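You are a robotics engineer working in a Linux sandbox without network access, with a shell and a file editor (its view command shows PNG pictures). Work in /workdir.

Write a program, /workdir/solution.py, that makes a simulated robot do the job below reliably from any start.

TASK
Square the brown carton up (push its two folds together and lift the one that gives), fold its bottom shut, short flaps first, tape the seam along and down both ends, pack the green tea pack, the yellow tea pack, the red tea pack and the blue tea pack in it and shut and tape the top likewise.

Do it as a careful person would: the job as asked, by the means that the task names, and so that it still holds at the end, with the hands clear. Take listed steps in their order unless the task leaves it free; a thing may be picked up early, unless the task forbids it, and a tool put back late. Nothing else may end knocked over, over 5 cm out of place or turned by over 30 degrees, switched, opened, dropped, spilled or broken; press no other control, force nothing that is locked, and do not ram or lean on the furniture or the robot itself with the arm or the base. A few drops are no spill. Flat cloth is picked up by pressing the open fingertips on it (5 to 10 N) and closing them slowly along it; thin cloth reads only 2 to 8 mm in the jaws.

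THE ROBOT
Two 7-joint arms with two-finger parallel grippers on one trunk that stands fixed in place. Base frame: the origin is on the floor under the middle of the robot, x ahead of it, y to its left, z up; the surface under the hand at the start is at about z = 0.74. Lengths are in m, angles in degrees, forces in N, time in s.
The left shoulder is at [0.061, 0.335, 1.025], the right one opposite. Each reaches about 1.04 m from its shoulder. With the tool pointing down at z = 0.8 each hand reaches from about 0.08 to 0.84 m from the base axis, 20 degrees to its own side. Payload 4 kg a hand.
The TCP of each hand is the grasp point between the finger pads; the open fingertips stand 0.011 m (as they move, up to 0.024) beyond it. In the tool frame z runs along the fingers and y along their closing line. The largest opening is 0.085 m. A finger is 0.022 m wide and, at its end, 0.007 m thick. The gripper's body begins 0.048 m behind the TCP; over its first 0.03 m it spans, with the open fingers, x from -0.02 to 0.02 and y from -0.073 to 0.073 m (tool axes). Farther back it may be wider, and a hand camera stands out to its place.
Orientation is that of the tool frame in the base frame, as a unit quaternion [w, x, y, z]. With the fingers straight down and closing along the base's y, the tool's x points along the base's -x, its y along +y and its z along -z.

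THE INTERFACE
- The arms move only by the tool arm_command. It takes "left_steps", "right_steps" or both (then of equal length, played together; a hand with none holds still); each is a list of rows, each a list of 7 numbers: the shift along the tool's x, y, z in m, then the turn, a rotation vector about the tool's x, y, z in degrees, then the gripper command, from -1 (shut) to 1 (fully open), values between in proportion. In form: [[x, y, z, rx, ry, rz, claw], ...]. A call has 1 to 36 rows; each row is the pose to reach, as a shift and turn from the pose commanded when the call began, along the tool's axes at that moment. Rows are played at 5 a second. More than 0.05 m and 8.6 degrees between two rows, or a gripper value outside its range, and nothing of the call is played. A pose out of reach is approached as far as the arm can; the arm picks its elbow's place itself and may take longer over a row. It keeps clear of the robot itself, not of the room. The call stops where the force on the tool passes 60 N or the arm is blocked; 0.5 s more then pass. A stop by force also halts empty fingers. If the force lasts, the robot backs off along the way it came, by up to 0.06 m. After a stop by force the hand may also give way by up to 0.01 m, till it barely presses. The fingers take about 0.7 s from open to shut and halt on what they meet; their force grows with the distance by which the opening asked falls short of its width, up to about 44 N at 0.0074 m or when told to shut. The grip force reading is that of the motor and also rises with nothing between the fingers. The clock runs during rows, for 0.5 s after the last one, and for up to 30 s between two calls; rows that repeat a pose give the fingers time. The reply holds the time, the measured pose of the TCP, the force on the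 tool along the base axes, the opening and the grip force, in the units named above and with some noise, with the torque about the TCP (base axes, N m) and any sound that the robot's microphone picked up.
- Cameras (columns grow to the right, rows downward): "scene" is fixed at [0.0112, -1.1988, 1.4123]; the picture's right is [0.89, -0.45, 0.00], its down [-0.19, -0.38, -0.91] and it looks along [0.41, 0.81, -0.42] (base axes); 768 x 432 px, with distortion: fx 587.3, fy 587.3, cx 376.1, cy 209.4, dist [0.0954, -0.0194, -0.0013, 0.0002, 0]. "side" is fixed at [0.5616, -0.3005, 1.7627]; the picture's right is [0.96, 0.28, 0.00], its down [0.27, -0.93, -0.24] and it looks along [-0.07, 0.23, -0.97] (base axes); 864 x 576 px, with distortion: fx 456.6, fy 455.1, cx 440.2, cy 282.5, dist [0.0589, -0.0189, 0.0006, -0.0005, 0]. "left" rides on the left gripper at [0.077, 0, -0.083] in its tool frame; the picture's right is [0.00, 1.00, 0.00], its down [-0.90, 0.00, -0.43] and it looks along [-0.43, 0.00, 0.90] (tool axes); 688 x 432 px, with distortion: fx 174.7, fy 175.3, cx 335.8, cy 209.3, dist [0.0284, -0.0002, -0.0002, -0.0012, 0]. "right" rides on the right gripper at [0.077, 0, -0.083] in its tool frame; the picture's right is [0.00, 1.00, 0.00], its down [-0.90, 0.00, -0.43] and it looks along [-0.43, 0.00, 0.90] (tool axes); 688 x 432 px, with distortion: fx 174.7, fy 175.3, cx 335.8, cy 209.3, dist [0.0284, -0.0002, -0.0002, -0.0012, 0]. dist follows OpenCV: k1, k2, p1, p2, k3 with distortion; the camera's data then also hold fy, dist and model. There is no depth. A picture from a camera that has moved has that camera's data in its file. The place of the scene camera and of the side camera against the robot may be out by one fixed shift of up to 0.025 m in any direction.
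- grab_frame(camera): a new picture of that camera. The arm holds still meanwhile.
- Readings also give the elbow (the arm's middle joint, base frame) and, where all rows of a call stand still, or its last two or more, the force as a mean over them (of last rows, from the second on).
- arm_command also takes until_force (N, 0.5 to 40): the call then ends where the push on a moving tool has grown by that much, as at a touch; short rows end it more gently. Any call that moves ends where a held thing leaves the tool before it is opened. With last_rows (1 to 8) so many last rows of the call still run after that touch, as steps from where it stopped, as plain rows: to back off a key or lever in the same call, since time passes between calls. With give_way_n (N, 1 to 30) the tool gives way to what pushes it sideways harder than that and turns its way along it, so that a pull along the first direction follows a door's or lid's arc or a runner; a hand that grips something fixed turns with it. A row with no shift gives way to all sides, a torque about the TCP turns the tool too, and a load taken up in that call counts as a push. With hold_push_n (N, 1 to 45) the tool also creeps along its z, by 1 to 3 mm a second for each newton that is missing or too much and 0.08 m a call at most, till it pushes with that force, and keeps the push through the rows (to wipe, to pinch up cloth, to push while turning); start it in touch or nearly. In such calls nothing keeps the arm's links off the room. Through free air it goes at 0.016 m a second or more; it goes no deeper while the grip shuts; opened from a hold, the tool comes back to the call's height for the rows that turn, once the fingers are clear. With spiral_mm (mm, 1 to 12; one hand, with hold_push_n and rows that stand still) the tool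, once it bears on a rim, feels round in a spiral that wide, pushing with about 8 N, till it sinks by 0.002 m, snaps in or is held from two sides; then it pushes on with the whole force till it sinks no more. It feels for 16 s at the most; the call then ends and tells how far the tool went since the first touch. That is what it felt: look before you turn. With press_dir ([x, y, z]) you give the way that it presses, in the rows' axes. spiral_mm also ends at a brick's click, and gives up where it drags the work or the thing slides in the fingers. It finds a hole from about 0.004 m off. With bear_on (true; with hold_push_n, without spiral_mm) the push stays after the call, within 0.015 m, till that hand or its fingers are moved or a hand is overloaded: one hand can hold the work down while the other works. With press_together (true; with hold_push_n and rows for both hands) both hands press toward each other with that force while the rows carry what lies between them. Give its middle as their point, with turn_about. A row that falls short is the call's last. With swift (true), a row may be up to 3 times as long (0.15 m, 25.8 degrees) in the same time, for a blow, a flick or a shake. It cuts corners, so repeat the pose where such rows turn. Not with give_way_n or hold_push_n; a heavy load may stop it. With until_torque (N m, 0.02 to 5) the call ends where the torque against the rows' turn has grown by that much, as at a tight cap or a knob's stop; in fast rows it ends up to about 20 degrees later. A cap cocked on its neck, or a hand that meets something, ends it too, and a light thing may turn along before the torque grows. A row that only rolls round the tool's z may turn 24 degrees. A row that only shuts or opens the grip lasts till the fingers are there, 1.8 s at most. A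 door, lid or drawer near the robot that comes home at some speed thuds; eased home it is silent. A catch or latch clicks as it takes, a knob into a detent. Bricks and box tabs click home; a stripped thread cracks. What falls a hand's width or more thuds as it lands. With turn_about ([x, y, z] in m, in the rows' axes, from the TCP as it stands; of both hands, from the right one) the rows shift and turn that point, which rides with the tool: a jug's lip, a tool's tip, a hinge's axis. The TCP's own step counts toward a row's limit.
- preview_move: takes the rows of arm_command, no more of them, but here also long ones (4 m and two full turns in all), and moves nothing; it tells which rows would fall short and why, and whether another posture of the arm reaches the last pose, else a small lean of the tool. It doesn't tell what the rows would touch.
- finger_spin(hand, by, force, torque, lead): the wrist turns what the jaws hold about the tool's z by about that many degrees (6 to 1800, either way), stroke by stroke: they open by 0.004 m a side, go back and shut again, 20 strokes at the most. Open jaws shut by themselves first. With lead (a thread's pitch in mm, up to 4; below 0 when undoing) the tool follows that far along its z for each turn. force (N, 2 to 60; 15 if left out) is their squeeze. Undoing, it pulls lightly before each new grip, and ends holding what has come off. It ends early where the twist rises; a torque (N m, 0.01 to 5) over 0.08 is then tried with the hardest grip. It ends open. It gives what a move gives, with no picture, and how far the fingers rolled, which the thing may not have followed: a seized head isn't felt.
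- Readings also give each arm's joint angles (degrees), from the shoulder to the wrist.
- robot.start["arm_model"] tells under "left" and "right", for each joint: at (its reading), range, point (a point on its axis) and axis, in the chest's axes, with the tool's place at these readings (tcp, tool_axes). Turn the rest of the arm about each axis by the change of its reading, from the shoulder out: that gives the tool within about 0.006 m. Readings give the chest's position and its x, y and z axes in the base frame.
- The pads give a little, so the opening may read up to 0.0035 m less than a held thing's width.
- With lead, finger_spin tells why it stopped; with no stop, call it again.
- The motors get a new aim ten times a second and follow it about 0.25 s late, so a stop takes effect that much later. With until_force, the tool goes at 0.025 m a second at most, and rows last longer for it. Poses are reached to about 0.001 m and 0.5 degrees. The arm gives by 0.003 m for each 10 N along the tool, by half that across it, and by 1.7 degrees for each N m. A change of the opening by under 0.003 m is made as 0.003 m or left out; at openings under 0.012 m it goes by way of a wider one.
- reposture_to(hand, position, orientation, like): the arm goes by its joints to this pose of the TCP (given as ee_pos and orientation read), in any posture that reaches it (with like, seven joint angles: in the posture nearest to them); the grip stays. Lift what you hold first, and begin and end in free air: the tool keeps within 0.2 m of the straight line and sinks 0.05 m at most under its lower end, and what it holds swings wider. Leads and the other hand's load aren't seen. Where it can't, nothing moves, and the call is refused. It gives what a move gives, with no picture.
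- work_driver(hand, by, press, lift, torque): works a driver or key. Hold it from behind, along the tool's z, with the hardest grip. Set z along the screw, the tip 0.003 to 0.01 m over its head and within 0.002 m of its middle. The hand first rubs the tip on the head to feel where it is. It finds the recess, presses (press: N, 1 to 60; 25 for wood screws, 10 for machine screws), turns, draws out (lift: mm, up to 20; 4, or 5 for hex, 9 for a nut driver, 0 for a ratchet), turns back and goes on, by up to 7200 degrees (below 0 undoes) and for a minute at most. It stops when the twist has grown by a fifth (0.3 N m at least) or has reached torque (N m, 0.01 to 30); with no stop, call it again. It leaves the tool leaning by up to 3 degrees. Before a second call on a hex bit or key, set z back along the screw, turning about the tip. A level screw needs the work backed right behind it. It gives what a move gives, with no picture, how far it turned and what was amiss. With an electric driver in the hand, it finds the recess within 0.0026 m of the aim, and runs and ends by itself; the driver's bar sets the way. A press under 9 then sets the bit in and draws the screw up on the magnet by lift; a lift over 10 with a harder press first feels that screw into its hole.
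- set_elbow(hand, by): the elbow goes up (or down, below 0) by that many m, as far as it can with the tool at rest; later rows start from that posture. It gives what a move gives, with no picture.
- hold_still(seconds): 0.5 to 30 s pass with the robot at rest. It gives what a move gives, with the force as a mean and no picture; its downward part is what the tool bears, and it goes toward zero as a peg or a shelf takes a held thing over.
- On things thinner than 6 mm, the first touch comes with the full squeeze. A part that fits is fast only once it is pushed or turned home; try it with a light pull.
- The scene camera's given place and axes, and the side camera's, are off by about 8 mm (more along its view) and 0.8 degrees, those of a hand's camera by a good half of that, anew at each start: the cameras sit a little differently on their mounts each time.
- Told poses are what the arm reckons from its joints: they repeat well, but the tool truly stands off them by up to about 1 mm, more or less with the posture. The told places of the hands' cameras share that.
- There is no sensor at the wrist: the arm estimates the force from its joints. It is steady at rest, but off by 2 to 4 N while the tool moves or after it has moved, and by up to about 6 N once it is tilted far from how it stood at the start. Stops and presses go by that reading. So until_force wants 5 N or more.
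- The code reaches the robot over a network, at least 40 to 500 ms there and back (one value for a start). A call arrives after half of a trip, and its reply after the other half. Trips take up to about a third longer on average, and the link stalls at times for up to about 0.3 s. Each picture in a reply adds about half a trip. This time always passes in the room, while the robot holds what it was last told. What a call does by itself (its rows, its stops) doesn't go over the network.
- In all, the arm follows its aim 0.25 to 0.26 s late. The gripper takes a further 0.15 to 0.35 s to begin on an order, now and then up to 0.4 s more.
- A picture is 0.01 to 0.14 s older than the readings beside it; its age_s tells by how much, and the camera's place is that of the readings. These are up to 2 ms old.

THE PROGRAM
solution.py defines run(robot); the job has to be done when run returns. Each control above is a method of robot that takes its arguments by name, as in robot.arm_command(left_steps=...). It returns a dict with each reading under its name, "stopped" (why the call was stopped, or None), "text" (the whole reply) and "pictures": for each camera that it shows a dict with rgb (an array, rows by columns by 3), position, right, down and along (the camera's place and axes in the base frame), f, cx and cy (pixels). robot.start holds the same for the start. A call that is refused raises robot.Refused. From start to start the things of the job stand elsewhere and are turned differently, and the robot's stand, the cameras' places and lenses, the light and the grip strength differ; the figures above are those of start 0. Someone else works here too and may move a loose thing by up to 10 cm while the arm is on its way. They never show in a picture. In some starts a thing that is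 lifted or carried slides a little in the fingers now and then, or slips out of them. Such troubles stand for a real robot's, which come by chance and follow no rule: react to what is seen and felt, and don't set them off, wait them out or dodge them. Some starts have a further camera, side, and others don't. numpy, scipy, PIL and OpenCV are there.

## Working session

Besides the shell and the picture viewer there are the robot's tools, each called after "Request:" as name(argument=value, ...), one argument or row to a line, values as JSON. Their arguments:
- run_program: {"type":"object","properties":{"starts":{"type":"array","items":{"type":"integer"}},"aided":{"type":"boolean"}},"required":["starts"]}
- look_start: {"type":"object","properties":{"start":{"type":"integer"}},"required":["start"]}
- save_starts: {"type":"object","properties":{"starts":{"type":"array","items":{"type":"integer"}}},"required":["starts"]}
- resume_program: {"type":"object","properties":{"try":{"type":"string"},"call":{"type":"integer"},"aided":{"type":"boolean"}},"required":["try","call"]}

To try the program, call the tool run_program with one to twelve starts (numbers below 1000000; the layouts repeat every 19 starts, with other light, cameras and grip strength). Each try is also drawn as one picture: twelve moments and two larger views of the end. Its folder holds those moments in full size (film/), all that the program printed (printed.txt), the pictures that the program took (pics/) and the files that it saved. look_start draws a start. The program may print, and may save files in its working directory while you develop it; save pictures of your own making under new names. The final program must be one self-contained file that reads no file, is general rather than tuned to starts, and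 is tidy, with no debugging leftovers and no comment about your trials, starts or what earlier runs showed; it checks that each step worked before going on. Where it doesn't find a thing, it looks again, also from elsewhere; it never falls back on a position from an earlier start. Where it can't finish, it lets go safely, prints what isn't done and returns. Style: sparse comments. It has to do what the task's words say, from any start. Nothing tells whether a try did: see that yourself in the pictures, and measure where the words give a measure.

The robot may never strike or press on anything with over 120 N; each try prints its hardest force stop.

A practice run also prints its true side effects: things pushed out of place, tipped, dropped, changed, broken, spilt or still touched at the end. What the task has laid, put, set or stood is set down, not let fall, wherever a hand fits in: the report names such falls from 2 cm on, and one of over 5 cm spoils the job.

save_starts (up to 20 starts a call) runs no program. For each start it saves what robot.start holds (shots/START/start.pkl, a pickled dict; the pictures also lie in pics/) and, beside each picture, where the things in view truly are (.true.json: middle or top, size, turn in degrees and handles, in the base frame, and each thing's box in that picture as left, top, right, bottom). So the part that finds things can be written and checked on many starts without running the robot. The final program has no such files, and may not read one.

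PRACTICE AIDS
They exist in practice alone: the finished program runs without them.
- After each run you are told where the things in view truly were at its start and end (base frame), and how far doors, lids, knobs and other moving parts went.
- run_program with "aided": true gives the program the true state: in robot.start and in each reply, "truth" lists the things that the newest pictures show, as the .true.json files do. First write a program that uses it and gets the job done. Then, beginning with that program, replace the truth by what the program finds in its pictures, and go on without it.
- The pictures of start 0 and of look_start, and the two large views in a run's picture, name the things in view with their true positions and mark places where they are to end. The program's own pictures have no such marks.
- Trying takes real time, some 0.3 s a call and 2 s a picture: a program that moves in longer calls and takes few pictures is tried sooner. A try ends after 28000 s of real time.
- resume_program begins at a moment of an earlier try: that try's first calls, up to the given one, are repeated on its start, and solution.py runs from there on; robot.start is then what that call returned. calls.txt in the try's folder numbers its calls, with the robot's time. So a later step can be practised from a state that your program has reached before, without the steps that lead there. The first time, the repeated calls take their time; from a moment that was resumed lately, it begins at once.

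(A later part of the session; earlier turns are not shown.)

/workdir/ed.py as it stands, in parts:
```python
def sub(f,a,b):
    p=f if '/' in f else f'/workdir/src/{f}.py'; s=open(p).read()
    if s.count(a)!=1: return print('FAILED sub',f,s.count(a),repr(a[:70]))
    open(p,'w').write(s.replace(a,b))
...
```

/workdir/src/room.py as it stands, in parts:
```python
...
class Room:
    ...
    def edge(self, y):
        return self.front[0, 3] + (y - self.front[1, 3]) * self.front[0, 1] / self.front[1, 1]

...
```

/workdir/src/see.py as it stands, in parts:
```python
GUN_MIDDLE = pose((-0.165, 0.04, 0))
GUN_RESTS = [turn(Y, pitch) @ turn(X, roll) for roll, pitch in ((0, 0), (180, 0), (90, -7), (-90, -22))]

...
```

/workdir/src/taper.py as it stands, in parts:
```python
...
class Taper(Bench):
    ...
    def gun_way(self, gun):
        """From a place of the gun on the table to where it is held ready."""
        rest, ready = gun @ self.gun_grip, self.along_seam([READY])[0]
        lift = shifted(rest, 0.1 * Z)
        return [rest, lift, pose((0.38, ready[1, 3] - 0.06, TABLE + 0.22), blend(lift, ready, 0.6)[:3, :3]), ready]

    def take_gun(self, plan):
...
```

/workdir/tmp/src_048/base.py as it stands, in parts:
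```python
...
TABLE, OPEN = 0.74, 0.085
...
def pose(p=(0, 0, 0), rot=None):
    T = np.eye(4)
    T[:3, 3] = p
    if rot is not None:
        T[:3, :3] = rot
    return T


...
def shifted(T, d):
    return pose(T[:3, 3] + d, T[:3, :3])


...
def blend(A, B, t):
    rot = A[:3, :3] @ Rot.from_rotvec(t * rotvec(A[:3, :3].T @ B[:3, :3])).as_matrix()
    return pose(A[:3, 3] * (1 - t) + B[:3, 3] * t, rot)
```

```bash
cd /workdir; cat src/arms.py src/fit.py src/eyes.py; cat ed.py sm nt
```

```text
def stepped(way, shift=0.05, angle=12):
    """The poses of a way after its first, with more put between them."""
    out = []
    for A, B in zip(way, way[1:]):
        d, a = apart(A, B)
        n = max(1, math.ceil(d / shift), math.ceil(a / angle))
        out += [blend(A, B, (k + 1) / n) for k in range(n)]
    return out


def raised(T, z):
    return shifted(T, max(0, z - T[2, 3]) * Z)


def worth(margin):
    return min(margin, 12 + 0.1 * margin)


class Arms:
    """Moves the hands along poses that are given in the base frame."""

    def __init__(self, robot):
        self.robot, self.last = robot, robot.start
        chest = pose(self.last["chest position"], np.array(self.last["chest axes"]).T)
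        self.chain = {h: Chain(self.last["arm_model"][h], chest) for h in (L, R)}
        self.aim = {h: self.at(h) for h in (L, R)}
        self.opening = {L: OPEN, R: OPEN}

    def at(self, h):
        w, x, y, z = self.last[h + "_orientation"]
        return pose(self.last[h + "_ee_pos"], Rot.from_quat([x, y, z, w]).as_matrix())

    def squeeze(self, h):
        return self.last[h + "_grasp_force"]

    def gap(self, h):
        return self.last[h + "_finger_gap"]

    def joints(self, h):
        return np.radians(self.last[h + "_joint angles"])

    def balls(self, h):
        return self.chain[h].balls(self.joints(h), self.gap(h), self.at(h))

    def above(self, h, T, z):
        return self.chain[h].eased(raised(T, z))

    def wait(self, seconds):
        self.last = self.robot.hold_still(seconds=seconds)

    def row(self, h, T):
        step = inv(self.aim[h]) @ T
        claw = np.clip(2 * self.opening[h] / OPEN - 1, -1, 1)
        return [float(v) for v in (*step[:3, 3], *np.degrees(rotvec(step[:3, :3])), claw)]

    def move(self, ways, speed=0.2, spin=40, slack=0.01, **options):
        """Takes the hands together through their poses; true if it ended early at a touch."""
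        ways = {h: [self.aim[h]] + (w if isinstance(w, list) else [w]) for h, w in ways.items()}
        rows = []
        for i in range(min(len(w) for w in ways.values()) - 1):
            far = np.max([apart(w[i], w[i + 1]) for w in ways.values()], 0)
            n = max(1, math.ceil(5 * max(far[0] / speed, far[1] / spin) - 1e-6))
            rows += [{h: blend(w[i], w[i + 1], (k + 1) / n) for h, w in ways.items()} for k in range(n)]
        while rows:
            part = rows[:36]
            steps = {h + "_steps": [self.row(h, r[h]) for r in part] for h in part[0]}
            self.last = self.robot.arm_command(**steps, **options)
            why, text = self.last["stopped"] or "", self.last["text"]
            wanted = self.aim | part[-1]
            self.aim = {h: self.at(h) if why or h + " hand out of reach" in text else T for h, T in wanted.items()}
            if "as was asked" in why:
                return True
            if "left the tool" in why:
                # Also told when a push merely ends, so the grip is checked by the steps themselves.
                rest = rows[int(re.search(r"\d+", why).group()) - 1:] or rows[-1:]
                ways = {h: [r.get(h, T) for r in rest] for h, T in wanted.items()}
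                return self.move(ways, speed, spin, slack, **options)
            if why or max(off(self.aim[h], T) for h, T in part[-1].items()) > slack:
                raise Trouble(why or "a pose was out of reach")
            rows = rows[36:]
        return False

    def grip(self, gaps):
        self.opening.update(gaps)
        self.move({h: self.aim[h] for h in gaps})

    def posture(self, h, way):
        """A posture that follows the way, not needlessly far from the present one, and its margin."""
        chain, path, now = self.chain[h], way[:1] + stepped(way), self.joints(h)
        best = -1e9, -1e9, now
        for q in chain.postures(way[0], now):
            cost = np.abs(q - now).max() + 5 * (q[5] * now[5] < -0.8)
            if worth(chain.margin(q)) - cost > best[0]:
                margin = chain.follow(path, q)[1]
                best = max(best, (worth(margin) - cost, margin, q), key=lambda b: b[0])
        return best[1:]

    def reposture(self, h, T, q, splits=2):
        """Goes by the joints; where that is refused, by way of a posture half way there."""
        x, y, z, w = Rot.from_matrix(T[:3, :3]).as_quat()
        try:
            self.last = self.robot.reposture_to(hand=h, position=T[:3, 3].tolist(), orientation=[w, x, y, z],
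                                                like=np.degrees(q).tolist())
        except self.robot.Refused:
            if not splits:
                raise Trouble(f"the {h} arm found no way to its next posture") from None
            half = (self.joints(h) + q) / 2
            while self.chain[h].forward(half)[0][2, 3] < TABLE + 0.4 and half[1] > -0.5:
                half[1] -= 0.1
            self.reposture(h, self.chain[h].forward(half)[0], half, splits - 1)
            return self.reposture(h, T, q, splits - 1)
        self.aim[h] = T
        if self.last["stopped"]:
            self.aim = {h: self.at(h) for h in self.aim}
            raise Trouble(self.last["stopped"])

    def lead_in(self, h, way):
        """The best path to the start of the way in the present posture, and the margin over both."""
        paths = [swing(self.aim[h], way[0], extra) for extra in (0, 1, -1)]
        return max(((p, self.chain[h].follow(p + stepped(way), self.joints(h))[1]) for p in paths), key=lambda f: f[1])

    def begin(self, ways, gaps=None, afresh=False):
        """Brings each hand to the start of its way, in a posture that can follow all of it."""
        def aside(h, T):
            return self.above(h, shifted(T, -0.1 * dict(SIDES)[h] * (len(ways) - 1) * Y), TABLE + 0.35)

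        changes = {}
        for h, way in ways.items():
            margin = 0 if afresh else self.lead_in(h, way)[1]
            if margin < 7:
                better, q = self.posture(h, [aside(h, way[0])] + way)
                if better > margin + 2:
                    changes[h] = aside(h, way[0]), q
        if changes:
            self.move({h: aside(h, self.aim[h]) for h in ways}, slack=0.1)
        for h, change in changes.items():
            self.reposture(h, *change)
        paths = {h: self.lead_in(h, way)[0] for h, way in ways.items()}
        n = max(len(p) for p in paths.values())
        self.opening.update(gaps or {})
        try:
            self.move({h: p + p[-1:] * (n - len(p)) for h, p in paths.items()}, 0.249, 42.9)
        except Trouble:
            if afresh or self.last["stopped"]:
                raise
            self.begin(ways, afresh=True)


class Match:
    """What some views show of a set of solids, ready to score many moves of it at once."""

    def __init__(self, views, solids, others=(), most=4000):
        pts = np.vstack([carry(T, shape.points) for shape, T in solids])
        pts = np.column_stack([pts, np.ones(len(pts))]).astype(np.float32)
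        ways = np.vstack([shape.ways @ T[:3, :3].T for shape, T in solids]).astype(np.float32)
        hues = np.concatenate([np.where(shape.ways.any(1), "", shape.hue or "") for shape, _ in solids])
        shown = np.array([seen(view, solids, others) for view in views])
        self.count = int((shown & (hues == "")).sum())
        shown &= np.random.default_rng(0).random(shown.shape) * shown.sum() < most
        self.lines = [(view, pts[k].T, ways[k].T) for view, k in zip(views, shown & (hues == "")) if k.any()]
        self.faces = [(view, pts[k].T, hue) for hue in set(hues) - {""}
                      for view, k in zip(views, shown & (hues == hue)) if k.any()]

    def edges(self, moves, slack):
        found = [np.zeros((len(moves), 5), np.uint8)]
        for view, pts, ways in self.lines:
            M = (view.matrix() @ moves).astype(np.float32)
            q, d = M @ pts, M[:, :, :3] @ ways
            u, v = q[:, 0] / q[:, 2], q[:, 1] / q[:, 2]
            slope = np.arctan2(d[:, 1] - v * d[:, 2], d[:, 0] - u * d[:, 2])
            plane = np.rint(slope * (View.BINS / math.pi)).astype(np.int32) % View.BINS
            found.append(pick(view.edges(slack), u, v + plane * view.size[1]) * (v > 0) * (v < view.size[1] - 1))
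        return np.hstack(found).mean(1) / 255

    def colour(self, moves):
        found = [np.zeros((len(moves), 1))]
        for view, pts, hue in self.faces:
            q = (view.matrix() @ moves).astype(np.float32) @ pts
            found.append(pick(view.hue(hue), q[:, 0] / q[:, 2], q[:, 1] / q[:, 2]))
        return np.hstack(found).mean(1)

    def score(self, moves=np.eye(4)[None], slack=0):
        parts = np.array_split(moves, len(moves) // 500 + 1)
        return np.concatenate([self.edges(m, slack) * (0.3 + 0.7 * self.colour(m)) for m in parts])


def moves_about(F, steps):
    """Moves in the base frame, from rows of shifts and rotation vectors in the frame F."""
    moves = np.tile(np.eye(4), (len(steps), 1, 1))
    moves[:, :3, :3], moves[:, :3, 3] = Rot.from_rotvec(steps[:, 3:], degrees=True).as_matrix(), steps[:, :3]
    return F @ moves @ inv(F)


def lattice(reach, step):
    counts = np.ceil(np.asarray(reach) / step - 1e-6)
    axes = [np.arange(-n, n + 1) * s for n, s in zip(counts, step)]
    return np.stack(np.meshgrid(*axes, indexing="ij"), -1).reshape(-1, len(axes))


def moved(M, solids):
    return [(shape, M @ T) for shape, T in solids]


def search(views, solids, F, reach, others=(), tries=4):
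    """The move, within `reach` along and about the axes of F, that fits the solids best, and its score."""
    radius = max(np.linalg.norm(carry(inv(F) @ T, shape.corners), axis=1).max() for shape, T in solids)
    size = np.clip(0.022 * min(math.dist(v.T[:3, 3], F[:3, 3]) for v in views), 0.003, 0.008)
    step = np.repeat((size, math.degrees(size / (0.8 * radius))), 3)
    grid, around = lattice(reach, step), lattice(step * (vec(*reach) > 0), step)

    def climb(match, at, stages):
        for slack, scale in stages:
            near = at + scale * around
            scores = match.score(moves_about(F, near), slack)
            at = near[scores.argmax()]
        return scores.max(), at

    scores = Match(views, solids, others, 300).score(moves_about(F, grid), 3)
    match, peaks = Match(views, solids, others, 900), []
    for _ in range(tries):
        at = grid[scores.argmax()]
        scores[(np.abs(grid - at) < 1.5 * step).all(1)] = 0
        peaks.append(climb(match, at, ((2, 0.6), (1, 0.4), (1, 0.3), (0, 0.2), (0, 0.2))))
    first = moves_about(F, max(peaks, key=lambda p: p[0])[1][None])[0]
    F = first @ F
    score, at = climb(Match(views, moved(first, solids), others), np.zeros(6), [(0, s) for s in (0.2, 0.1, 0.1, 0.05, 0.03)])
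    return moves_about(F, at[None])[0] @ first, score


def table_grid(step, height=0.0):
    xs, ys = np.meshgrid(np.arange(0.05, 1.0, step), np.arange(-1.0, 0.5, step), indexing="ij")
    return np.dstack([xs, ys, np.full(xs.shape, TABLE + height)])


def features(view, step=0.0015):
    """Rays, in the camera's frame, to marks that are found in the view as seen from straight above."""
    grid = table_grid(step)
    grey = np.uint8(255 * (cv2.cvtColor(view.sample(grid), cv2.COLOR_RGB2GRAY) / 255) ** 0.7)
    usable = (view.sample(grid, view.valid) > 0.99) & (np.linalg.norm(grid - view.T[:3, 3], axis=2) < 0.9)
    mask = cv2.erode(np.uint8(usable), np.ones((15, 15), np.uint8))
    marks, codes = cv2.SIFT_create(2500, contrastThreshold=0.008).detectAndCompute(grey, mask)
    return [unit(carry(inv(view.T), grid[0, 0] + step * vec(m.pt[1] - 0.25, m.pt[0] - 0.25, 0))) for m in marks], codes


class Eyes:
    """The two hand cameras."""

    def __init__(self, robot, arms):
        self.robot, self.arms = robot, arms
        self.mount = {L: np.eye(4), R: np.eye(4)}

    def look(self, *hands):
        self.arms.wait(0.5)
        arms = np.vstack([self.arms.balls(h) for h in (L, R)])
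        views = [View(self.robot.grab_frame(camera=h)["pictures"][h], h, arms) for h in hands or (L, R)]
        for view in views:
            view.T = view.T @ self.mount[view.hand]
        return views

    def calibrate(self, views):
        """Finds how the cameras sit on their mounts, by making the rays to like marks meet."""
        found = [(i, *features(view)) for i, view in enumerate(views)]
        pairs = [(i, j, a[m.queryIdx], b[m.trainIdx])
                 for (i, a, p), (j, b, q) in itertools.combinations([f for f in found if len(f[1]) > 2], 2)
                 for m, second in cv2.BFMatcher().knnMatch(p, q, k=2) if m.distance < 0.75 * second.distance]
        if len(pairs) < 100:
            return
        first, second, rays_a, rays_b = map(np.array, zip(*pairs))

        def mounts(p):
            return dict(zip((L, R), moves_about(np.eye(4), p.reshape(2, 6) * np.repeat((0.004, 0.4), 3))))

        def misses(p):
            mount = mounts(p)
            T = np.array([view.T @ mount[view.hand] for view in views])
            a, b = (np.einsum("nij,nj->ni", T[k, :3, :3], rays) for k, rays in ((first, rays_a), (second, rays_b)))
            base, n = T[second, :3, 3] - T[first, :3, 3], np.cross(a, b)
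            sine = np.linalg.norm(n, axis=1) + 1e-9
            s, t = ((np.cross(base, ray) * n).sum(1) / sine ** 2 for ray in (b, a))
            return views[0].K[0, 0] * (base * n).sum(1) / sine / np.hypot(s, t), (np.minimum(s, t) > 0.15) & (sine > 0.1)

        p = np.zeros(12)
        for limit in (6, 1.5, 0.7):
            miss, sound = misses(p)
            keep = sound & (np.abs(miss) < limit)
            p = optimize.least_squares(lambda x, k: np.r_[misses(x)[0][k], 0.2 * x], p, args=(keep,),
                                       loss="cauchy", f_scale=limit / 4).x
        change = mounts(p)
        self.mount = {h: self.mount[h] @ change[h] for h in change}
        for view in views:
            view.T = view.T @ change[view.hand]
def sub(f,a,b):
    p=f if '/' in f else f'/workdir/src/{f}.py'; s=open(p).read()
    if s.count(a)!=1: return print('FAILED sub',f,s.count(a),repr(a[:70]))
    open(p,'w').write(s.replace(a,b))
def span(f,a,z,b):
    p=f if '/' in f else f'/workdir/src/{f}.py'; s=open(p).read()
    try: i=s.index(a); j=s.index(z,i+len(a)) if z else len(s)
    except ValueError:
        open('/workdir/tmp/failed_span.txt','a').write(b); return print('FAILED span',f,repr(a[:50]),repr(z[:50]))
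    open(p,'w').write(s[:i]+b+s[j:])
#!/usr/bin/env python3
"""./sm [run]: summary of a batch"""
import sys,glob,re,os
os.chdir('/workdir')
n='%03d'%int(sys.argv[1]) if sys.argv[1:] else sorted(glob.glob('runs/*'))[-1][5:8]
for d in sorted(glob.glob(f'runs/{n}_*')):
    t=open(d+'/log.txt').read(); ls=t.split('\n')
    print(d,' '.join(l.split()[2].replace('turn_','')[:4] for l in ls if l.startswith('==')),'| repost',t.count('reposture_to'),'cpu',(re.findall(r'cpu (\d+)',t) or [0])[-1])
    f=lambda p:[float(x) for x in re.findall(p,t)] or [0]
    print('   min score box %.2f pack %.2f gun %.2f heldgun %.2f heldpack %.2f stowed %.2f sweep %.2f'%tuple(min(f(p)) for p in (r'~ box (\S+)',r'~ pack \w+ (\S+)',r'~ gun (\S+)',r'held gun True (\S+)',r'held pack \w+ (\S+)',r'stowed (\S+)',r'sweep \w+ (\S+)')),*re.findall(r'~ tape (\S+)',t))
    call=''
    for i,l in enumerate(ls):
        if l[:1].isdigit(): call=l.split()[0]
        m=re.search(r'err (-?[\d.]+)(?:mm)? (-?[\d.]+)',l); h=re.search(r'held.*?\[(.*?)\] \[(.*?)\]',l)
        if l.startswith(('!!','END','STOP','REFUSED','DIVERGED','~ room','~ MOVED','~ BUMP','~ FOUND')) or 'open_up' not in l and re.search(r'thud|passed its limit|blocked|out of reach|leant|F[-\d,]*[3-9]\d[, ]',l) or m and max(abs(float(x)) for x in m.groups())>3 or h and max(abs(float(x)) for x in ' '.join(h.groups()).split())>10:
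            print('  ',call,re.sub(r'\| [^>]*','',l)[:170])
        if l.startswith('CRASH'): print('\n'.join(ls[i:]))
#!/bin/bash
# notes only
cd /workdir; grep -vE '^[0-9]+ \[|^~ box' $(ls -d runs/0*$1 | tail -1)/log.txt | sed 's/^== [0-9]* /\n/; s/ call / @/; s/^~ //' | cut -c1-110 | tr '\n' ';' | sed 's/;;/\n/g'; echo
```

```bash
cd /workdir; cat src/box.py src/folder.py
```

```text
LONG, WIDE, CARD = 0.2, 0.14, 0.0035
HALF = (vec(LONG, WIDE) + CARD) / 2
HINGE, FLAP, SLOT = (0.047, 0.0505), 0.072, 0.0055
LID = HINGE[1] + CARD / 2
PACK = (0.07, 0.052, 0.08)
RESTS = [np.eye(3), turn(X, 90), turn(Y, 90)]
TILTS = [turn(X, a) @ rest for rest in (np.eye(3), turn(Z, 90), turn(Y, 90)) for a in range(15, 76, 15)]
COLOURS = ("green", "yellow", "red", "blue")
ROLLER = 0.012
UNFOLDED, FOLDED, SHUT = (0, 0, 0, 0), (86, 86, 36, 42), (90, 90, 90, 90)


@dataclasses.dataclass
class Box:
    """The carton. Its x runs along the long walls, its z toward the end that is worked on.

    `flaps` and `taped` tell of that end; `sealed` tells that the other end is finished.
    """

    x: float
    y: float
    yaw: float
    wall: float = 2
    flaps: tuple = UNFOLDED
    lying: bool = True
    sealed: bool = False
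    taped: bool = False

    def but(self, **changes):
        return dataclasses.replace(self, **changes)

    def sheared(self, wall):
        """With another angle between the walls; one that lies on the table stays in its place."""
        shift = WIDE / 2 * (cosd(wall) - cosd(self.wall)) * self.lying
        return self.but(x=self.x + shift * cosd(self.yaw), y=self.y + shift * sind(self.yaw), wall=wall)

    def near(self, place, far, angle):
        return math.hypot(self.x - place["x"], self.y - place["y"]) < far and abs(wrap(self.yaw - place["yaw"])) < angle

    def middle(self):
        if self.lying:
            height = CARD + WIDE / 2 * sind(self.wall)
        else:
            height = LID if self.sealed else HINGE[1] + FLAP - 0.001
        return level(self.x, self.y, TABLE + height, self.yaw)

    def frame(self):
        return self.middle() @ pose(rot=turn(X, 90 * self.lying))


def extent(T):
    """Half the size of a tea pack along the axes of the frame in which its pose is given."""
    return np.abs(T[:3, :3]) @ PACK / 2


def resting(x, y, yaw, rest=RESTS[0], floor=TABLE):
    return level(x, y, floor + extent(rest)[2], yaw) @ pose(rot=rest)


def flap_frame(i, angle):
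    """On the hinge of flap i (-x, +x, -y, +y): z runs up the flap, x out of its outer face."""
    return level(0, 0, 0, (180, 0, -90, 90)[i]) @ pose((HALF[i // 2], 0, HINGE[i // 2]), turn(Y, -angle))


def leaning(to, deg, camera=1):
    """Fingers down, the hand leaning toward `to`, with its camera on the upper side (1) or under (-1)."""
    return turn(np.cross(Z, to), deg) @ aim(-Z, -camera * unit(to))


def pushing(i, angle, height, rot, finger, half, along=0.0):
    """The tool pose whose fingertip, of half sizes `half`, holds flap i at that angle."""
    F = flap_frame(i, angle)
    out = CARD / 2 + np.abs(F[:3, 0] @ rot[:, :2]) @ half
    return tool_at(carry(F, (out, along, height)), rot, finger)


def front_wall(box):
    """The middle of the wall on which the carton lies, on the table."""
    return level(box.x, box.y, TABLE, box.yaw) @ pose((-WIDE / 2 * cosd(box.wall), 0, 0))


def opening(box):
    """Both hands' ways that push the folds together, lift the right one and let go."""
    C, ways = front_wall(box), {L: [], R: []}
    for a, over in ((2, -0.014), (2, 0.02), (5, 0.022), (8, 0.022), (12, 0.018), (18, 0.01), (30, 0.005), (40, 0.004)):
        slide, bulge = 0.13 * (1 - cosd(a)), CARD * sind(a)
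        spots = {L: (slide - LONG / 2 - bulge + over, 0, 0.0015),
                 R: (slide + LONG / 2 + WIDE * cosd(a) + 0.002 - over, 0, 0.002 + WIDE * (sind(a) - sind(2)))}
        for (h, s), lean in zip(SIDES, (7, -16)):
            ways[h].append(C @ tool_at(spots[h], leaning(s * X, lean), (0.011, 0, tip(0.075))))
    for h, away in ((L, (-0.012, 0, 0)), (R, (0.045, 0, -0.028))):
        ways[h].append(shifted(ways[h][-1], C[:3, :3] @ away))
    return ways


@functools.cache
def opening_balls():
    """The room that the carton and the hands take meanwhile."""
    card = itertools.product(np.linspace(-0.165, 0.195, 16), np.linspace(-0.118, 0.118, 11), [TABLE + 0.005], [0.005])
    return np.vstack([*card, *(hand_balls(way[i], 0.075) for way in opening(Box(0, 0, 0)).values() for i in (0, -1))])


class Folder(Bench):
    """The steps that shape the carton and move it."""

    def room_to_open(self, x, y, yaw):
        """How far each thing stays clear while the carton is opened at that place."""
        named = self.named("carton") | {"leaflet": self.room.leaflet()}
        back = inv(level(x, y, 0, yaw))
        return {name: clearance(opening_balls(), moved(back, solids)) for name, solids in named.items()}

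    def flat_place(self):
        """Where to open the carton. A pack counts for less than other things, since it can be set aside."""
        def cost(step):
            lacks = {name: max(0, 0.01 - room) for name, room in self.room_to_open(*usual + step).items()}
            return np.abs(step) @ (0.05, 0.05, 0.0002) + sum(min(lack, 0.01) if name in COLOURS else 3 * lack
                                                             for name, lack in lacks.items())
        y = self.room.packs - 0.225
        usual = vec(max(0.42, self.room.edge(y) + 0.135), y, -95)
        return dict(zip(("x", "y", "yaw"), usual + min(lattice((0.03, 0.06, 10), (0.015, 0.01, 5)), key=cost)))

    def laid_out(self):
        box, place = self.box, self.flat_place()
        if box.wall >= 6:
            return box.near(place, 0.08, 20)
        roomy = min(self.room_to_open(box.x, box.y, box.yaw).values()) > 0.002
        return box.near(place, 0.03, 10) if roomy else box.near(place, 0.01, 3)

    def lay_out(self):
        """Slides the flat carton to where both hands have room at its folds."""
        def plan():
            A, B = (self.box.but(wall=2, **changes).middle() for changes in ({}, place))
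            return {h: [blend(A, B, t) @ tool_at((0.12 * s, 0, 0.004), leaning(s * X, 15), (0, 0, 0.016))
                        for t in np.linspace(0, 1, 6)] for h, s in SIDES}
        place = self.flat_place()
        ways = self.approach(plan, {L: 0.075, R: 0.075})
        self.arms.move({h: shifted(w[0], 0.015 * Z) for h, w in ways.items()})
        self.arms.move({h: [shifted(T, -0.006 * Z) for T in w] for h, w in ways.items()}, 0.05, 20)
        self.expect(**place)
        self.rise()

    def open_up(self):
        """Pushes the folds together and lifts the right one, which gives."""
        ways = self.approach(lambda: opening(self.box), {L: 0.075, R: 0.075})
        self.arms.move({h: w[0] for h, w in ways.items()})
        self.arms.move({h: w[1:-1] for h, w in ways.items()}, 0.05)
        for h in (R, L):
            self.arms.move({h: ways[h][-1]}, 0.05)
        x, y, _ = carry(self.box.middle(), 0.03 * X)
        self.expect(x=x, y=y, wall=12)
        self.rise()

    def square_up(self):
        """Pushes the raised fold on past the square, since the card springs back."""
        def plan():
            C, first = front_wall(self.box), self.box.wall
            ways = {L: [], R: []}
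            for a, off in [(first - 2, 0.016)] + [(a, 0) for a in np.linspace(first, 97, 18)]:
                slide = travel() * np.interp(a, (max(first, 25), max(first + 1, 85)), (0, 1))
                x = slide - LONG / 2 - CARD * sind(a) + np.interp(a, (15, 50), (0.008, 0.004)) * (not off) - off
                lean = np.interp(a, (30, 90), (0, 50))
                x += min(0.022 * sind(lean) * cosd(a) / sind(a), 0.012)
                ways[L].append(C @ tool_at((x, 0, 0.003 + 0.022 * sind(lean)), leaning(-X, lean), (0.011, 0, tip(0.075))))
                ways[R].append(C @ on_top(slide + off, a, 0.002))
            return ways

        def travel():
            goal = self.box.but(**self.room.work_place()).middle()
            return np.clip((inv(front_wall(self.box)) @ goal)[0, 3] + 0.04, 0, 0.16)

        def on_top(slide, a, above):
            rot = turn(Y, np.interp(a, (95, 125), (20, -3))) @ aim(-Z, Y)
            spot = slide + LONG / 2 + WIDE * cosd(a) - 0.051, 0, 2 * CARD + WIDE * sind(a) + above
            return tool_at(spot, rot, (0, -0.025, tip(0.05)))
        ways = self.approach(plan, {L: 0.075, R: 0.05})
        C = front_wall(self.box)
        self.arms.move({h: w[0] for h, w in ways.items()})
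        self.arms.move({h: w[1:] for h, w in ways.items()}, 0.06)
        self.arms.move({R: C @ on_top(travel(), 97, -0.004)}, 0.05)
        self.arms.move({L: [shifted(ways[L][-1], C[:3, :3] @ d) for d in (vec(-0.02, 0, 0.02), vec(-0.09, 0, 0.2))]})
        self.arms.move({R: [C @ on_top(travel(), a, -0.004) for a in np.arange(100, 138, 2.5)]}, 0.05)
        self.arms.wait(8)
        self.arms.move({R: [C @ on_top(travel(), a, 0) for a in range(130, 84, -5)]}, 0.06)
        x, y, _ = carry(C, (travel(), 0, 0))
        self.expect(x=x, y=y, wall=90)
        self.rise()

    def squeeze(self, frames, half, holds):
        """Both hands' ways that press the walls at +-half along x and follow the frames."""
        ways = {}
        for h, s in SIDES:
            options = []
            for spot, tilt, lean, camera in holds[h]:
                rot = turn(X, lean) @ leaning(s * X, tilt, camera)
                steps = [(frames[0], 0.035), (frames[0], 0.012)] + [(F, -0.007) for F in frames] + [(frames[-1], 0.025)]
                options.append([F @ tool_at(spot + s * (half + CARD / 2 + out) * X, rot, (0.011 * camera, 0, tip(0.06)))
                                for F, out in steps])
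            rooms = [clearance(np.vstack([hand_balls(T, 0.06) for T in way]), self.things("carton")) for way in options]
            ways[h] = options[self.easiest(h, options, [1000 * max(0, 0.004 - room) for room in rooms])]
        return ways

    def handle(self, plan, changes):
        ways = self.approach(plan, {L: 0.06, R: 0.06})
        self.arms.move({h: w[:2] for h, w in ways.items()})
        self.arms.move({h: w[2] for h, w in ways.items()}, 0.03)
        self.expect(**changes)
        self.arms.move({h: w[3:-1] for h, w in ways.items()}, 0.08, 30)
        self.arms.move({h: w[-1] for h, w in ways.items()}, 0.04)
        self.rise()

    def roll(self):
        """Rolls the carton a quarter turn away from the robot."""
        changes = dict(self.room.work_place(), lying=not self.box.lying)
        if self.box.taped:
            changes.update(sealed=True, taped=False, flaps=UNFOLDED)

        def plan():
            A, B = self.box.middle(), self.box.but(**changes).middle()
            out, under = B[2, 3] - TABLE, A[2, 3] - TABLE
            frames = [A]
            for a in range(0, 91, 6):
                F = blend(A, B, a / 90) @ pose(rot=turn(X, -a))
                F[2, 3] = TABLE + under * cosd(a) + out * sind(a) + 0.01
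                frames.append(F)
            frames.append(shifted(frames[-1], -0.009 * Z))
            spot = vec(0, -0.016, 0.022) if self.box.lying else vec(0, -0.02, 0.01)
            holds = [(spot, tilt, lean, 1) for tilt, lean in ((58, 50), (66, 50), (58, 35), (53, 58), (48, 50), (48, 58), (40, 52))]
            return self.squeeze(frames, HALF[0], {L: holds, R: holds})
        self.handle(plan, changes)

    def swivel(self, place):
        """Turns the carton on the table by its long walls."""
        def plan():
            A, B = (b.middle() @ level(0, 0, 0, 90) for b in (self.box, self.box.but(**place)))
            lift = 0.005 * (not self.box.sealed) * Z
            frames = [A] + [shifted(blend(A, B, t), lift) for t in np.linspace(0, 1, 12)] + [B]
            return self.squeeze(frames, HALF[1], {L: [(0.015 * Z, 28, -22, 1)], R: [(0.015 * Z, 15, 5, -1)]})
        self.handle(plan, place)

    def turn_lengthwise(self):
        self.swivel(self.room.tape_place())

    def turn_crosswise(self):
        self.swivel(self.room.work_place())

    def fold(self):
        """Folds the short flaps, then the long ones over them."""
        arms = self.arms
        low, upright = leaning(-X, 65), aim(-Z, Y)

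        def left(a):
            height = 0.036 / sind(max(a, 43))
            return self.box.middle() @ pushing(0, a, height, low, (0, 0, tip(0)), (0.011, 0.007), -0.02)

        def right(a):
            return self.box.middle() @ pushing(1, a, 0.056, upright, (0, 0.046, tip(OPEN)), (0.011, 0.0035), 0.02)

        def pinch(a, back=0.0):
            turned = flap_frame(2, a) @ inv(flap_frame(2, 0))
            return self.box.middle() @ turned @ tool_at((-0.083, -HALF[1], HINGE[1] + 0.052), low, (0, 0, back))

        def far(a):
            height = np.interp(a, (20, 90), (0.056, 0.036))
            return self.box.middle() @ pushing(3, a, height, upright, (0, 0, tip(OPEN)), (0.011, 0))

        self.approach(lambda: {L: [left(-25), left(90), pinch(0, 0.06), pinch(0), pinch(66)],
                               R: [right(-25), right(90), far(-20), far(88)]}, {L: 0, R: OPEN})
        begun = self.box.flaps[2] * (self.box.flaps[2] > 6)
        if max(self.box.flaps[2:]) < 20:
            arms.move({L: left(-25), R: right(-25)})
            angles = [(a, min(a, 45)) for a in range(-15, 86, 10)] + [(90, a) for a in range(52, 93, 10)]
            arms.move({L: [left(a) for a, _ in angles], R: [right(a) for _, a in angles]}, 0.05)
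            arms.move({L: left(90) @ pose((0.005, 0, -0.06))})
        arms.opening[L] = 0.035
        arms.move({L: [pinch(begun, 0.065), pinch(begun)]}, 0.1)
        arms.grip({L: 0})
        if not 0.0015 < arms.gap(L) < 0.006:
            raise Trouble("the fingers missed the long flap")
        arms.move({L: [pinch(a) for a in (3, 6, 9, 12, *range(18, 67, 6)) if a > min(begun, 60)]})
        over = self.box.middle()[2, 3] + HINGE[1] + FLAP + 0.025
        arms.move({R: [raised(right(90), over), raised(far(-20), over), far(-20)]})
        arms.move({R: [far(a) for a in range(-12, 89, 10)]}, 0.05)
        arms.move({L: [pinch(a) for a in (59, 52, 45, 38)]})
        arms.grip({L: 0.028})
        arms.move({L: pinch(38, 0.06)}, 0.08)
        arms.move({R: [far(a) for a in (70, 55, 40, 25)]}, 0.08)
        self.expect(flaps=FOLDED)
        self.rise()
```

```bash
cd /workdir; cat src/packer.py; cat lib.py | head -80; cat tmp/gunpics.py
```

```text
SLOTS = ((-1, 1), (1, 1), (-1, -1), (1, -1))
CARRY = TABLE + 0.28


def pack_grip(back, closing):
    """A tool pose in the pack's frame, with the hand toward `back` and the fingers closing along an axis."""
    depth = (vec(*PACK) / 2 / (np.abs(back) + 1e-9)).min() - 0.006
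    return pose(depth * back, aim(-back, np.cross(back, closing)))


def pack_grips(T):
    """Grips from above on a pack with that pose."""
    for closing in (X, -X, Y, -Y, Z, -Z):
        if abs(T[2, :3] @ closing) < 0.5:
            top = unit(T[2, :3] - closing * (T[2, :3] @ closing))
            for lean, askew in itertools.product(range(-45, 46, 15), (0, 12, -12)):
                yield pack_grip(turn(closing, lean) @ top, closing) @ pose(rot=turn(X, askew))


def squared(grip):
    """The grip once the pack has turned to lie flat on the pads."""
    closing = np.round(grip[:3, 1])
    return pose(grip[:3, 3], aim(np.cross(grip[:3, 0], closing), grip[:3, 0]))


def rest_for(grip):
    """How a pack in that grip is best set down: upright if the hand can lean so far."""
    back = -grip[:3, 2] * (1, 1, 1.1)
    k = np.abs(back).argmax()
    return aim(np.sign(back[k]) * np.eye(3)[k], np.round(grip[:3, 1])).T


def width(grip):
    return PACK[np.abs(grip[:3, 1]).argmax()]


def corner(T):
    return tuple(np.sign(T[:2, 3]))


class Packer(Bench):
    """The steps with the tea packs. The poses of those that are stowed are kept in the carton's frame."""

    grip = sighting = None

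    def inside(self, T):
        return self.box.sealed and (np.abs((inv(self.box.middle()) @ T)[:2, 3]) < HALF).all()

    def look_inside(self):
        self.park(L)
        views = []
        for end, row in ((-1, 1), (1, 1), (1, -1), (-1, -1)):
            over = self.box.middle() @ pose((0.06 * end, 0.035 * row + 0.05, 0), leaning(Y, 15))
            self.arms.begin({R: [raised(over, TABLE + 0.22)]}, {R: OPEN})
            views += self.eyes.look(R)
        return views

    def seek_pack(self, colour):
        """Looks from several sides for a pack that is gone, on the table and in the carton."""
        def on_table(shift):
            views = self.look_around(shift=shift)
            self.match_box(views)
            self.follow_things(views)
            return views, sweep_pack(views, colour, RESTS, self.things())

        def in_carton():
            views = self.look_inside()
            self.match_box(views)
            return views, sweep_inside(views, colour, self.box, self.things())

        looks = [functools.partial(on_table, shift) for shift in (0, 0.08)]
        if self.box.sealed and not self.box.lying:
            looks.insert(0 if self.inside(self.arms.at(R)) else 1, in_carton)
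        found = []
        for look in looks:
            views, first = look()
            T, score = first if first[1] < 0.05 else or_tilted(views, colour, first, self.things())
            if score > PACK_SEEN and self.inside(T) == (look == in_carton) and self.room.inland(*T[:2, 3]) > -0.01:
                found.append((T, score))
                if score > 1.5 * PACK_SEEN:
                    break
        if not found:
            raise Trouble(f"the {colour} tea pack is not to be seen")
        self.packs[colour] = best_of(found)[0]

    def find_pack(self, h, colour):
        views, others, before = self.eyes.look(h), self.things(colour), self.packs.pop(colour)
        T, score = fit_pack(views, colour, before, 0.015, 15, others)
        if score < 1.3 * PACK_SEEN or off(before, T) > (0.03 if score > 2 * PACK_SEEN else 0.012):
            raise Trouble(f"the {colour} tea pack is not where it was")
        self.sighting = views[0], T
        return T

    @contextlib.contextmanager
    def carrying(self, h, colour, options, costs=None):
        """Takes the pack by the easiest of some pairs of grip and goal; at a trouble it is put back."""
        arms = self.arms
        ends = [(self.packs[colour] @ grip, goal @ squared(grip)) for grip, goal in options]
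        ways = [[A, arms.above(h, A, CARRY), arms.above(h, B, CARRY), B] for A, B in ends]
        best = self.easiest(h, ways, costs)
        grip, goal = options[best]
        self.park(L if h == R else R)
        self.hover({h: ways[best]}, {h: min(OPEN, width(grip) + 0.015)})
        self.descend(h, ways[best][0] @ pose(-0.06 * Z), colour)
        F = self.find_pack(h, colour)
        self.descend(h, F @ grip @ pose(-0.03 * Z), colour)
        self.descend(h, F @ grip, colour, 0.1)
        arms.grip({h: width(grip) - 0.0035})
        if arms.squeeze(h) < 16:
            arms.grip({h: width(grip) - 0.007})
        if not self.holds(h):
            raise Trouble(f"the fingers missed the {colour} tea pack")
        self.grip = squared(grip)
        try:
            yield goal
        except Trouble:
            if self.holds(h):
                arms.move({h: arms.above(h, arms.aim[h], CARRY)})
                arms.begin({h: [arms.above(h, F @ self.grip, CARRY), F @ self.grip]})
                self.set_down(h, colour, F)
                self.packs[colour] = F
            raise

    def holds(self, h):
        return self.arms.gap(h) > self.arms.opening[h] + 0.0012

    def check_hold(self, h, colour):
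        if not self.holds(h):
            raise Trouble(f"the {colour} tea pack slipped out of the fingers")

    def measure_pack(self, h, colour):
        """Looks how far the pack has slid in the fingers since they took it."""
        views, tool = self.eyes.look(h), self.arms.at(h)
        self.check_hold(h, colour)
        T, _ = track_pack(colour, *self.sighting, views[0], tool @ inv(self.grip), tool)
        if off(self.grip, inv(T) @ tool) > 0.006:
            self.grip = inv(T) @ tool
        return views

    def set_down(self, h, colour, goal):
        arms, T = self.arms, goal @ self.grip
        arms.move({h: [arms.above(h, T, arms.aim[h][2, 3]), shifted(T, 0.014 * Z)]}, 0.12)
        self.check_hold(h, colour)
        arms.move({h: shifted(T, -0.003 * Z)}, 0.015, until_force=6)
        arms.grip({h: arms.gap(h) + 0.013})
        arms.move({h: T @ pose(-0.045 * Z)}, 0.08)

    def free_spot(self, colour, least):
        """A place that both hands reach, with room around it and its y over `least`."""
        shoulder, others = self.room.shoulder, self.things(colour) + self.room.leaflet()

        def merit(p):
            room = min(clearance(np.array([(*p, TABLE + z, 0) for z in (0.005, 0.05)]), others), self.room.inland(*p) + 0.02)
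            return 3 * min(room, 0.085) - max(0, math.dist(p, shoulder[:2]) - 0.64) - 0.02 * math.dist(p, (0.42, self.box.y))
        return max(itertools.product(np.arange(0.3, 0.66, 0.015), np.arange(least, 0.3, 0.015)), key=merit)

    def bring(self, h, colour, least=-0.18):
        """Sets the pack down in a free spot, upright if it can."""
        def cost(grip):
            T = F @ grip
            return (self.lack(T, colour, width(grip) + 0.015) + 5 * (1 + T[2, 2]) + 6 * abs(T[2, 1])
                    + 6 * (abs(rest_for(grip)[2, 2]) < 0.5) + 10 * (width(grip) > 0.075))

        arms, F = self.arms, self.packs[colour]
        spot, grips = self.free_spot(colour, max(least, self.box.y + 0.15)), list(pack_grips(F))
        grip = grips[self.easiest(h, [[F @ grip] for grip in grips], [cost(grip) for grip in grips])]
        goals = [resting(*spot, yaw, rest_for(grip)) for yaw in (0, 180, 45, -135, -45, 135, 90, -90)]
        costs = [self.lack(G @ squared(grip), colour) + 3 * (not self.top_grips(G, colour)) for G in goals]
        height = TABLE + 0.2 if F[1, 3] > self.box.y + 0.15 else CARRY
        with self.carrying(h, colour, [(grip, G) for G in goals], costs) as goal:
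            arms.move({h: arms.above(h, arms.aim[h], height)})
            arms.begin({h: [arms.above(h, goal @ self.grip, height), goal @ self.grip]})
            self.measure_pack(h, colour)
            self.set_down(h, colour, goal)
        self.packs[colour] = goal
        self.rise(h)

    def top_grips(self, T, colour):
        """The grips by which a pack that stands so can go into the carton."""
        grips = [pack_grip(np.sign(T[2, 2]) * Z, closing) for closing in (X, -X) if abs(T[2, 2]) > 0.98]
        return [grip for grip in grips if self.lack(T @ grip, colour) < 5]

    def free_slots(self):
        return [slot for slot in SLOTS if slot not in map(corner, self.stowed.values())]

    def release_pose(self):
        """Where the hand lets go of the next pack, tilted so that it clears the end flap."""
        end, row = self.free_slots()[0]
        taken = max((row * T[1, 3] + extent(T)[1] for T in self.stowed.values() if end * T[0, 3] > 0), default=-1)
        spot = 0.0425 * end, row * np.clip((taken + WIDE / 2) / 2, 0.0315, 0.04), PACK[2] / 2 + 0.005 + 2 * CARD - LID
        return self.box.middle() @ pose(spot, turn(Y, -9 * end)) @ pack_grip(Z, -row * X)

    def drag(self, colour, goal):
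        """Slides the pack with two fingertips on its top, while the left hand holds the carton by a flap."""
        def cost(T):
            return self.lack(T, colour, 0.03) + 1000 * max(0, 0.01 - clearance(hand_balls(T, 0.03), left_hand))

        arms, F = self.arms, self.packs.pop(colour)
        pinches = [self.box.middle() @ flap_frame(0, -28) @ pose(0.066 * Z, aim(-Z, side)) for side in (Y, -Y)]
        pinches = [[T @ pose(-0.05 * Z), T] for T in pinches]
        pinch = pinches[self.easiest(L, pinches)]
        left_hand = [(block(0.09, 0.1, 0.3), pinch[1] @ pose(-0.18 * Z))]
        top = F[:3, 3] + extent(F)[2] * Z
        touches = [tool_at(top + aside * way, leaning(way, lean), (-0.011 * bool(lean), 0, tip(0.03)))
                   for way in (turn(Z, yaw) @ X for yaw in range(0, 360, 15))
                   for lean in (0, 10, 20) for aside in (0, 0.012, -0.012)]
        ways = [[T, goal @ inv(F) @ T] for T in touches]
        way = ways[self.easiest(R, ways, [cost(A) + 0.4 * cost(B) for A, B in ways])]
        self.hover({L: pinch, R: way}, {L: OPEN, R: 0.03})
        arms.move({L: pinch}, 0.1)
        arms.grip({L: 0})
        self.descend(R, shifted(way[0], 0.008 * Z), colour)
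        arms.move({R: [shifted(T, -0.003 * Z) for T in way] + [shifted(way[1], 0.01 * Z)]}, 0.03, 20)
        arms.grip({L: OPEN})
        arms.move({L: pinch[0]}, 0.1)
        self.rise()

    def settle(self, colour):
        """Counts a pack in the carton as stowed, or else moves it so that the others and the flaps have room."""
        T = inv(self.box.middle()) @ self.packs[colour]
        low = T[2, 3] + extent(T)[2] < HINGE[0] - CARD / 2
        flat = np.abs(T[2, :3]).max() > 0.98
        aside = corner(T) in self.free_slots() and (np.abs(T[:2, 3]) - extent(T)[:2] > (0, -0.011)).all()
        if low and (aside or len(self.stowed) == len(COLOURS) - 1):
            self.stowed[colour] = T
            del self.packs[colour]
        elif low and flat:
            slot = max(self.free_slots(), key=lambda s: s @ T[:2, 3])
            rot = turn(Z, -wrap(bearing(T[:, np.abs(T[2, :3]).argmin()]), 90)) @ T[:3, :3]
            spot = slot * np.minimum(HALF - CARD - extent(rot)[:2], (0.052, 0.036))
            self.drag(colour, self.box.middle() @ pose((*spot, T[2, 3]), rot))
        else:
            self.bring(R, colour)

    def stow(self):
        arms = self.arms
        colour = next(c for c in COLOURS if c not in self.stowed)
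        if colour not in self.packs:
            return self.seek_pack(colour)
        F = self.packs[colour]
        if self.inside(F):
            return self.settle(colour)
        if math.dist(F[:2, 3], self.room.shoulder[:2]) > 0.68:
            return self.bring(L, colour)
        if not self.top_grips(F, colour):
            return self.bring(R, colour)
        with self.carrying(R, colour, [(grip, self.release_pose() @ inv(grip)) for grip in self.top_grips(F, colour)]):
            before, grip = self.box.middle(), self.grip
            arms.move({R: arms.above(R, arms.aim[R], CARRY)})
            arms.begin({R: [raised(self.release_pose(), CARRY), self.release_pose()]})
            views = self.measure_pack(R, colour)
            if off(grip, self.grip) > 0.025:
                raise Trouble(f"the {colour} tea pack slid in the fingers")
            if not self.match_box(views, held=pack_solids(None, arms.at(R) @ inv(self.grip))):
                raise Trouble("the carton was not where it had been left")
            if off(before, self.box.middle()) < 0.008:
                self.box = placed(self.box, blend(before, self.box.middle(), 0.5) @ inv(self.box.middle()))
            goal = self.release_pose() @ inv(grip)
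            self.set_down(R, colour, goal)
        self.rise(R)
        goal = resting(*goal[:2, 3], self.box.yaw, floor=TABLE + 2 * CARD)
        T, score = fit_pack(self.eyes.look(R), colour, goal, 0.025, 25, self.things())
        if score < 1.3 * PACK_SEEN or apart(T, goal)[0] > 0.013:
            raise Trouble(f"the {colour} tea pack is not in its place in the carton")
        self.packs[colour] = T
        self.settle(colour)
import glob, os, pickle, json
for _f in ['base','kin','arms','box','cam','shapes','fit','eyes','room','see','bench','folder','taper','packer','job']:
    if os.path.exists(f'/workdir/src/{_f}.py'): exec(compile(open(f'/workdir/src/{_f}.py').read(),f'/workdir/src/{_f}.py','exec'))
np.set_printoptions(precision=4, suppress=True, linewidth=170)
from PIL import Image, ImageDraw
def load(f): return pickle.load(open(f,'rb'))
def plane(v,F,x0,x1,y0,y1,res):
    xs=np.arange(x0,x1,res); ys=np.arange(y1,y0,-res)
    g=np.stack([*np.meshgrid(xs,ys),np.zeros((len(ys),len(xs)))],-1)
    return v.sample(carry(F,g))
def grid(im,x0,x1,y0,y1,res,step=0.01):
    im=im.copy()
    for x in np.arange(np.ceil(x0/step),x1/step):
        for y in np.arange(np.ceil(y0/step),y1/step):
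            big=(x%5==0 and y%5==0)
            cv2.circle(im,(int(round((x*step-x0)/res)),int(round((y1-y*step)/res))),2 if big else 1,(0,255,255) if big else (255,255,255),-1)
            if big: cv2.putText(im,f'{x*step*1000:.0f},{y*step*1000:.0f}',(int((x*step-x0)/res)+3,int((y1-y*step)/res)-3),0,0.35,(0,255,255))
    return im
def save(im,f='/workdir/tmp/a.png'): Image.fromarray(np.clip(im,0,255).astype(np.uint8)).save(f)
_d=load('/workdir/shots/0/start.pkl')
CH={h:Chain(_d['arm_model'][h],pose(_d['chest position'])) for h in (L,R)}
Q0={h:np.radians(_d[h+'_joint angles']) for h in (L,R)}
def sind(a): return math.sin(math.radians(a))
def cosd(a): return math.cos(math.radians(a))
def tool_at(point, rot, local): return pose(np.array(point) - rot @ np.array(local), rot)
def bestq(h,path):
    best=(-1,None)
    for q in CH[h].postures(path[0],Q0[h]):
        if CH[h].margin(q)<=best[0]: continue
        e,m=CH[h].follow(path,q)
        if m>best[0]: best=(m,q)
    return best
def leaning(to, deg, cam=1):
    to = unit(to)
    return turn(np.cross(Z, to), deg) @ aim(-Z, -cam * to)
def gun_at(p, way, lean):
    side = np.cross(-Z, -way)
    return pose(p, turn(np.cross(Z, way), lean) @ np.column_stack([-Z, -way, side]))
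HAND0=np.array([(0,s*.045,0,.012) for s in (1,-1)]+[(0,s*.053,-.045,.021) for s in (1,-1)]+[(0,s*.035,-.07,.022) for s in (1,-1)]+[(.06,s*.028,-.16,.025) for s in (1,-1)]+[(0,0,-.075,.03),(0,0,-.11,.042),(0,0,-.15,.042),(0,0,-.19,.04),(0,0,-.23,.04),(0,0,-.27,.045),(0,0,-.31,.055),(.083,0,-.097,.022),(-.045,0,-.115,.027)])
GUN=np.array([(-.275,.031,0,.028),(-.23,.031,0,.025),(-.185,.031,0,.025),(-.1,.057,0,.058),(-.04,.01,0,.03),(0,0,0,.027)])
def put(T,S): return np.column_stack([carry(T,S[:,:3]),S[:,3]])
def balls(h,q):
    T,p,a=CH[h].forward(q)
    t=np.linspace(0,1,6)[1:-1,None]
    arm=np.vstack([np.c_[p[1]+(p[3]-p[1])*t,[.05]*4],np.c_[p[3]+(p[5]-p[3])*t,[.045]*4],[[*p[1],.07],[*p[3],.07],[*p[0],.05]]])
    return np.vstack([put(T,HAND0),arm])
def gapof(A,B):
    return (np.linalg.norm(A[:,None,:3]-B[None,:,:3],axis=2)-A[:,None,3]-B[None,:,3]).min()
def track(h,path,q):
    out=[]
    for T in path:
        q,m=CH[h].solve(T,q,8)
        if m>1e-3: return None
        out.append(q)
    return out
def stretch(h,T):
    return np.linalg.norm(T[:3,3]-0.31*T[:3,2]-CH[h].points[1])
def ends(f,res=0.0005):
    v=view(f); p=v.p; B=Box(**p['guess']).frame(); s=1 if carry(inv(B),v.T[:3,3])[0]>0 else -1
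    F=B@pose((s*0.1035,0,0),np.column_stack([s*Y,Z,s*X]))
    return plane(v,F,-.085,.085,-.06,.07,res)

_w=open('/workdir/dev/wrap.py').read()
exec(_w[_w.index('def true_box'):_w.index('class Spy')]); exec(_w[_w.index('def true_gun'):_w.index('class Aided')])
def view(f,n=None):
    if n is not None: f=glob.glob(f'/workdir/runs/0*{f}*/v{n:03d}.pkl')[0]
    p=load(f); v=View(p,p['cam'],np.vstack([CH[h].balls(p['joints'][h],p['gaps'][h],p['hands'][h]) for h in (L,R)]))
    m=os.path.dirname(f)+'/mount.pkl'
    v.T=v.T@(load(m)[p['cam']] if os.path.exists(m) else p['mount']); v.p=p; v.name=f[-20:-4]
    return v
def overlay(v,solids,size=(440,330),others=(),im=None):
    pts=np.vstack([carry(T,s.points) for s,T in solids]); e=np.vstack([s.ways for s,T in solids]).any(1)
    px=v.pixels(pts[seen(v,solids,others)&e])
    if not len(px): return cv2.resize(v.rgb,size)
    lo,hi=px.min(0)-10,px.max(0)+10; k=min(np.array(size)/(hi-lo)); o=np.array(size)/2-k*(lo+hi)/2
    out=cv2.warpAffine(np.uint8(255*(v.rgb/255)**.75) if im is None else im,np.array([[k,0,o[0]],[0,k,o[1]]]),size,flags=cv2.INTER_CUBIC)
    for q in px*k+o: cv2.circle(out,tuple(np.round(q).astype(int)),1,(0,255,255),-1)
    cv2.putText(out,v.name,(2,10),0,.35,(255,255,0))
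    return out
def sheet(ims,cols):
from lib import *
import sys
run=sys.argv[1]; d=glob.glob(f'/workdir/runs/0*{run}')[0]; ims=[]
for l in open(d+'/log.txt'):
    if l[:1].isdigit(): call=int(l.split()[0])
    if l.startswith('~ sweep gun'):
        vs=[v for v in views_between(run,call-11,call+3) if v.hand==R]
        s=spots(vs,'red',0.045,4); s=s[s[:,1]<-0.1][0]
        v=max(vs,key=lambda v:v.shows(s+lattice((.12,.12,0),(.03,.03,1))).mean()-np.linalg.norm(v.T[:2,3]-s[:2]))
        ims.append(plane(v,level(s[0],s[1],0.77,-90),-.2,.2,-.2,.2,.0016))
sheet(ims,len(ims))
```

```bash
cd /workdir; cat > /tmp/e.py <<'E'
from ed import *
sub('taper','''        lift = shifted(rest, 0.1 * Z)
        return [rest, lift, pose((0.38, ready[1, 3] - 0.06, TABLE + 0.22), blend(lift, ready, 0.6)[:3, :3]), ready]
''','''        lift, y = shifted(rest, 0.1 * Z), ready[1, 3] - 0.06
        between = np.clip(self.room.edge(y) + 0.14, 0.4, 0.48), y, TABLE + 0.22
        return [rest, lift, pose(between, blend(lift, ready, 0.6)[:3, :3]), ready]
''')
sub('see','((0, 0), (180, 0), (90, -7), (-90, -22))]','((0, 0), (180, 0), (90, -7), (-90, -22))]')
E
PYTHONPATH=. python3 /tmp/e.py; grep -n "between" src/taper.py; ./mk run=53_start37 call=88 "gundrop=[0.7]" "until=box.taped"; ls runs | tail -5
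```

```text
61:        between = np.clip(self.room.edge(y) + 0.14, 0.4, 0.48), y, TABLE + 0.22
62:        return [rest, lift, pose(between, blend(lift, ready, 0.6)[:3, :3]), ready]
resume runs/053_start37 call 88
053_start35
053_start37
053_start45
054_start37
055_start37
```

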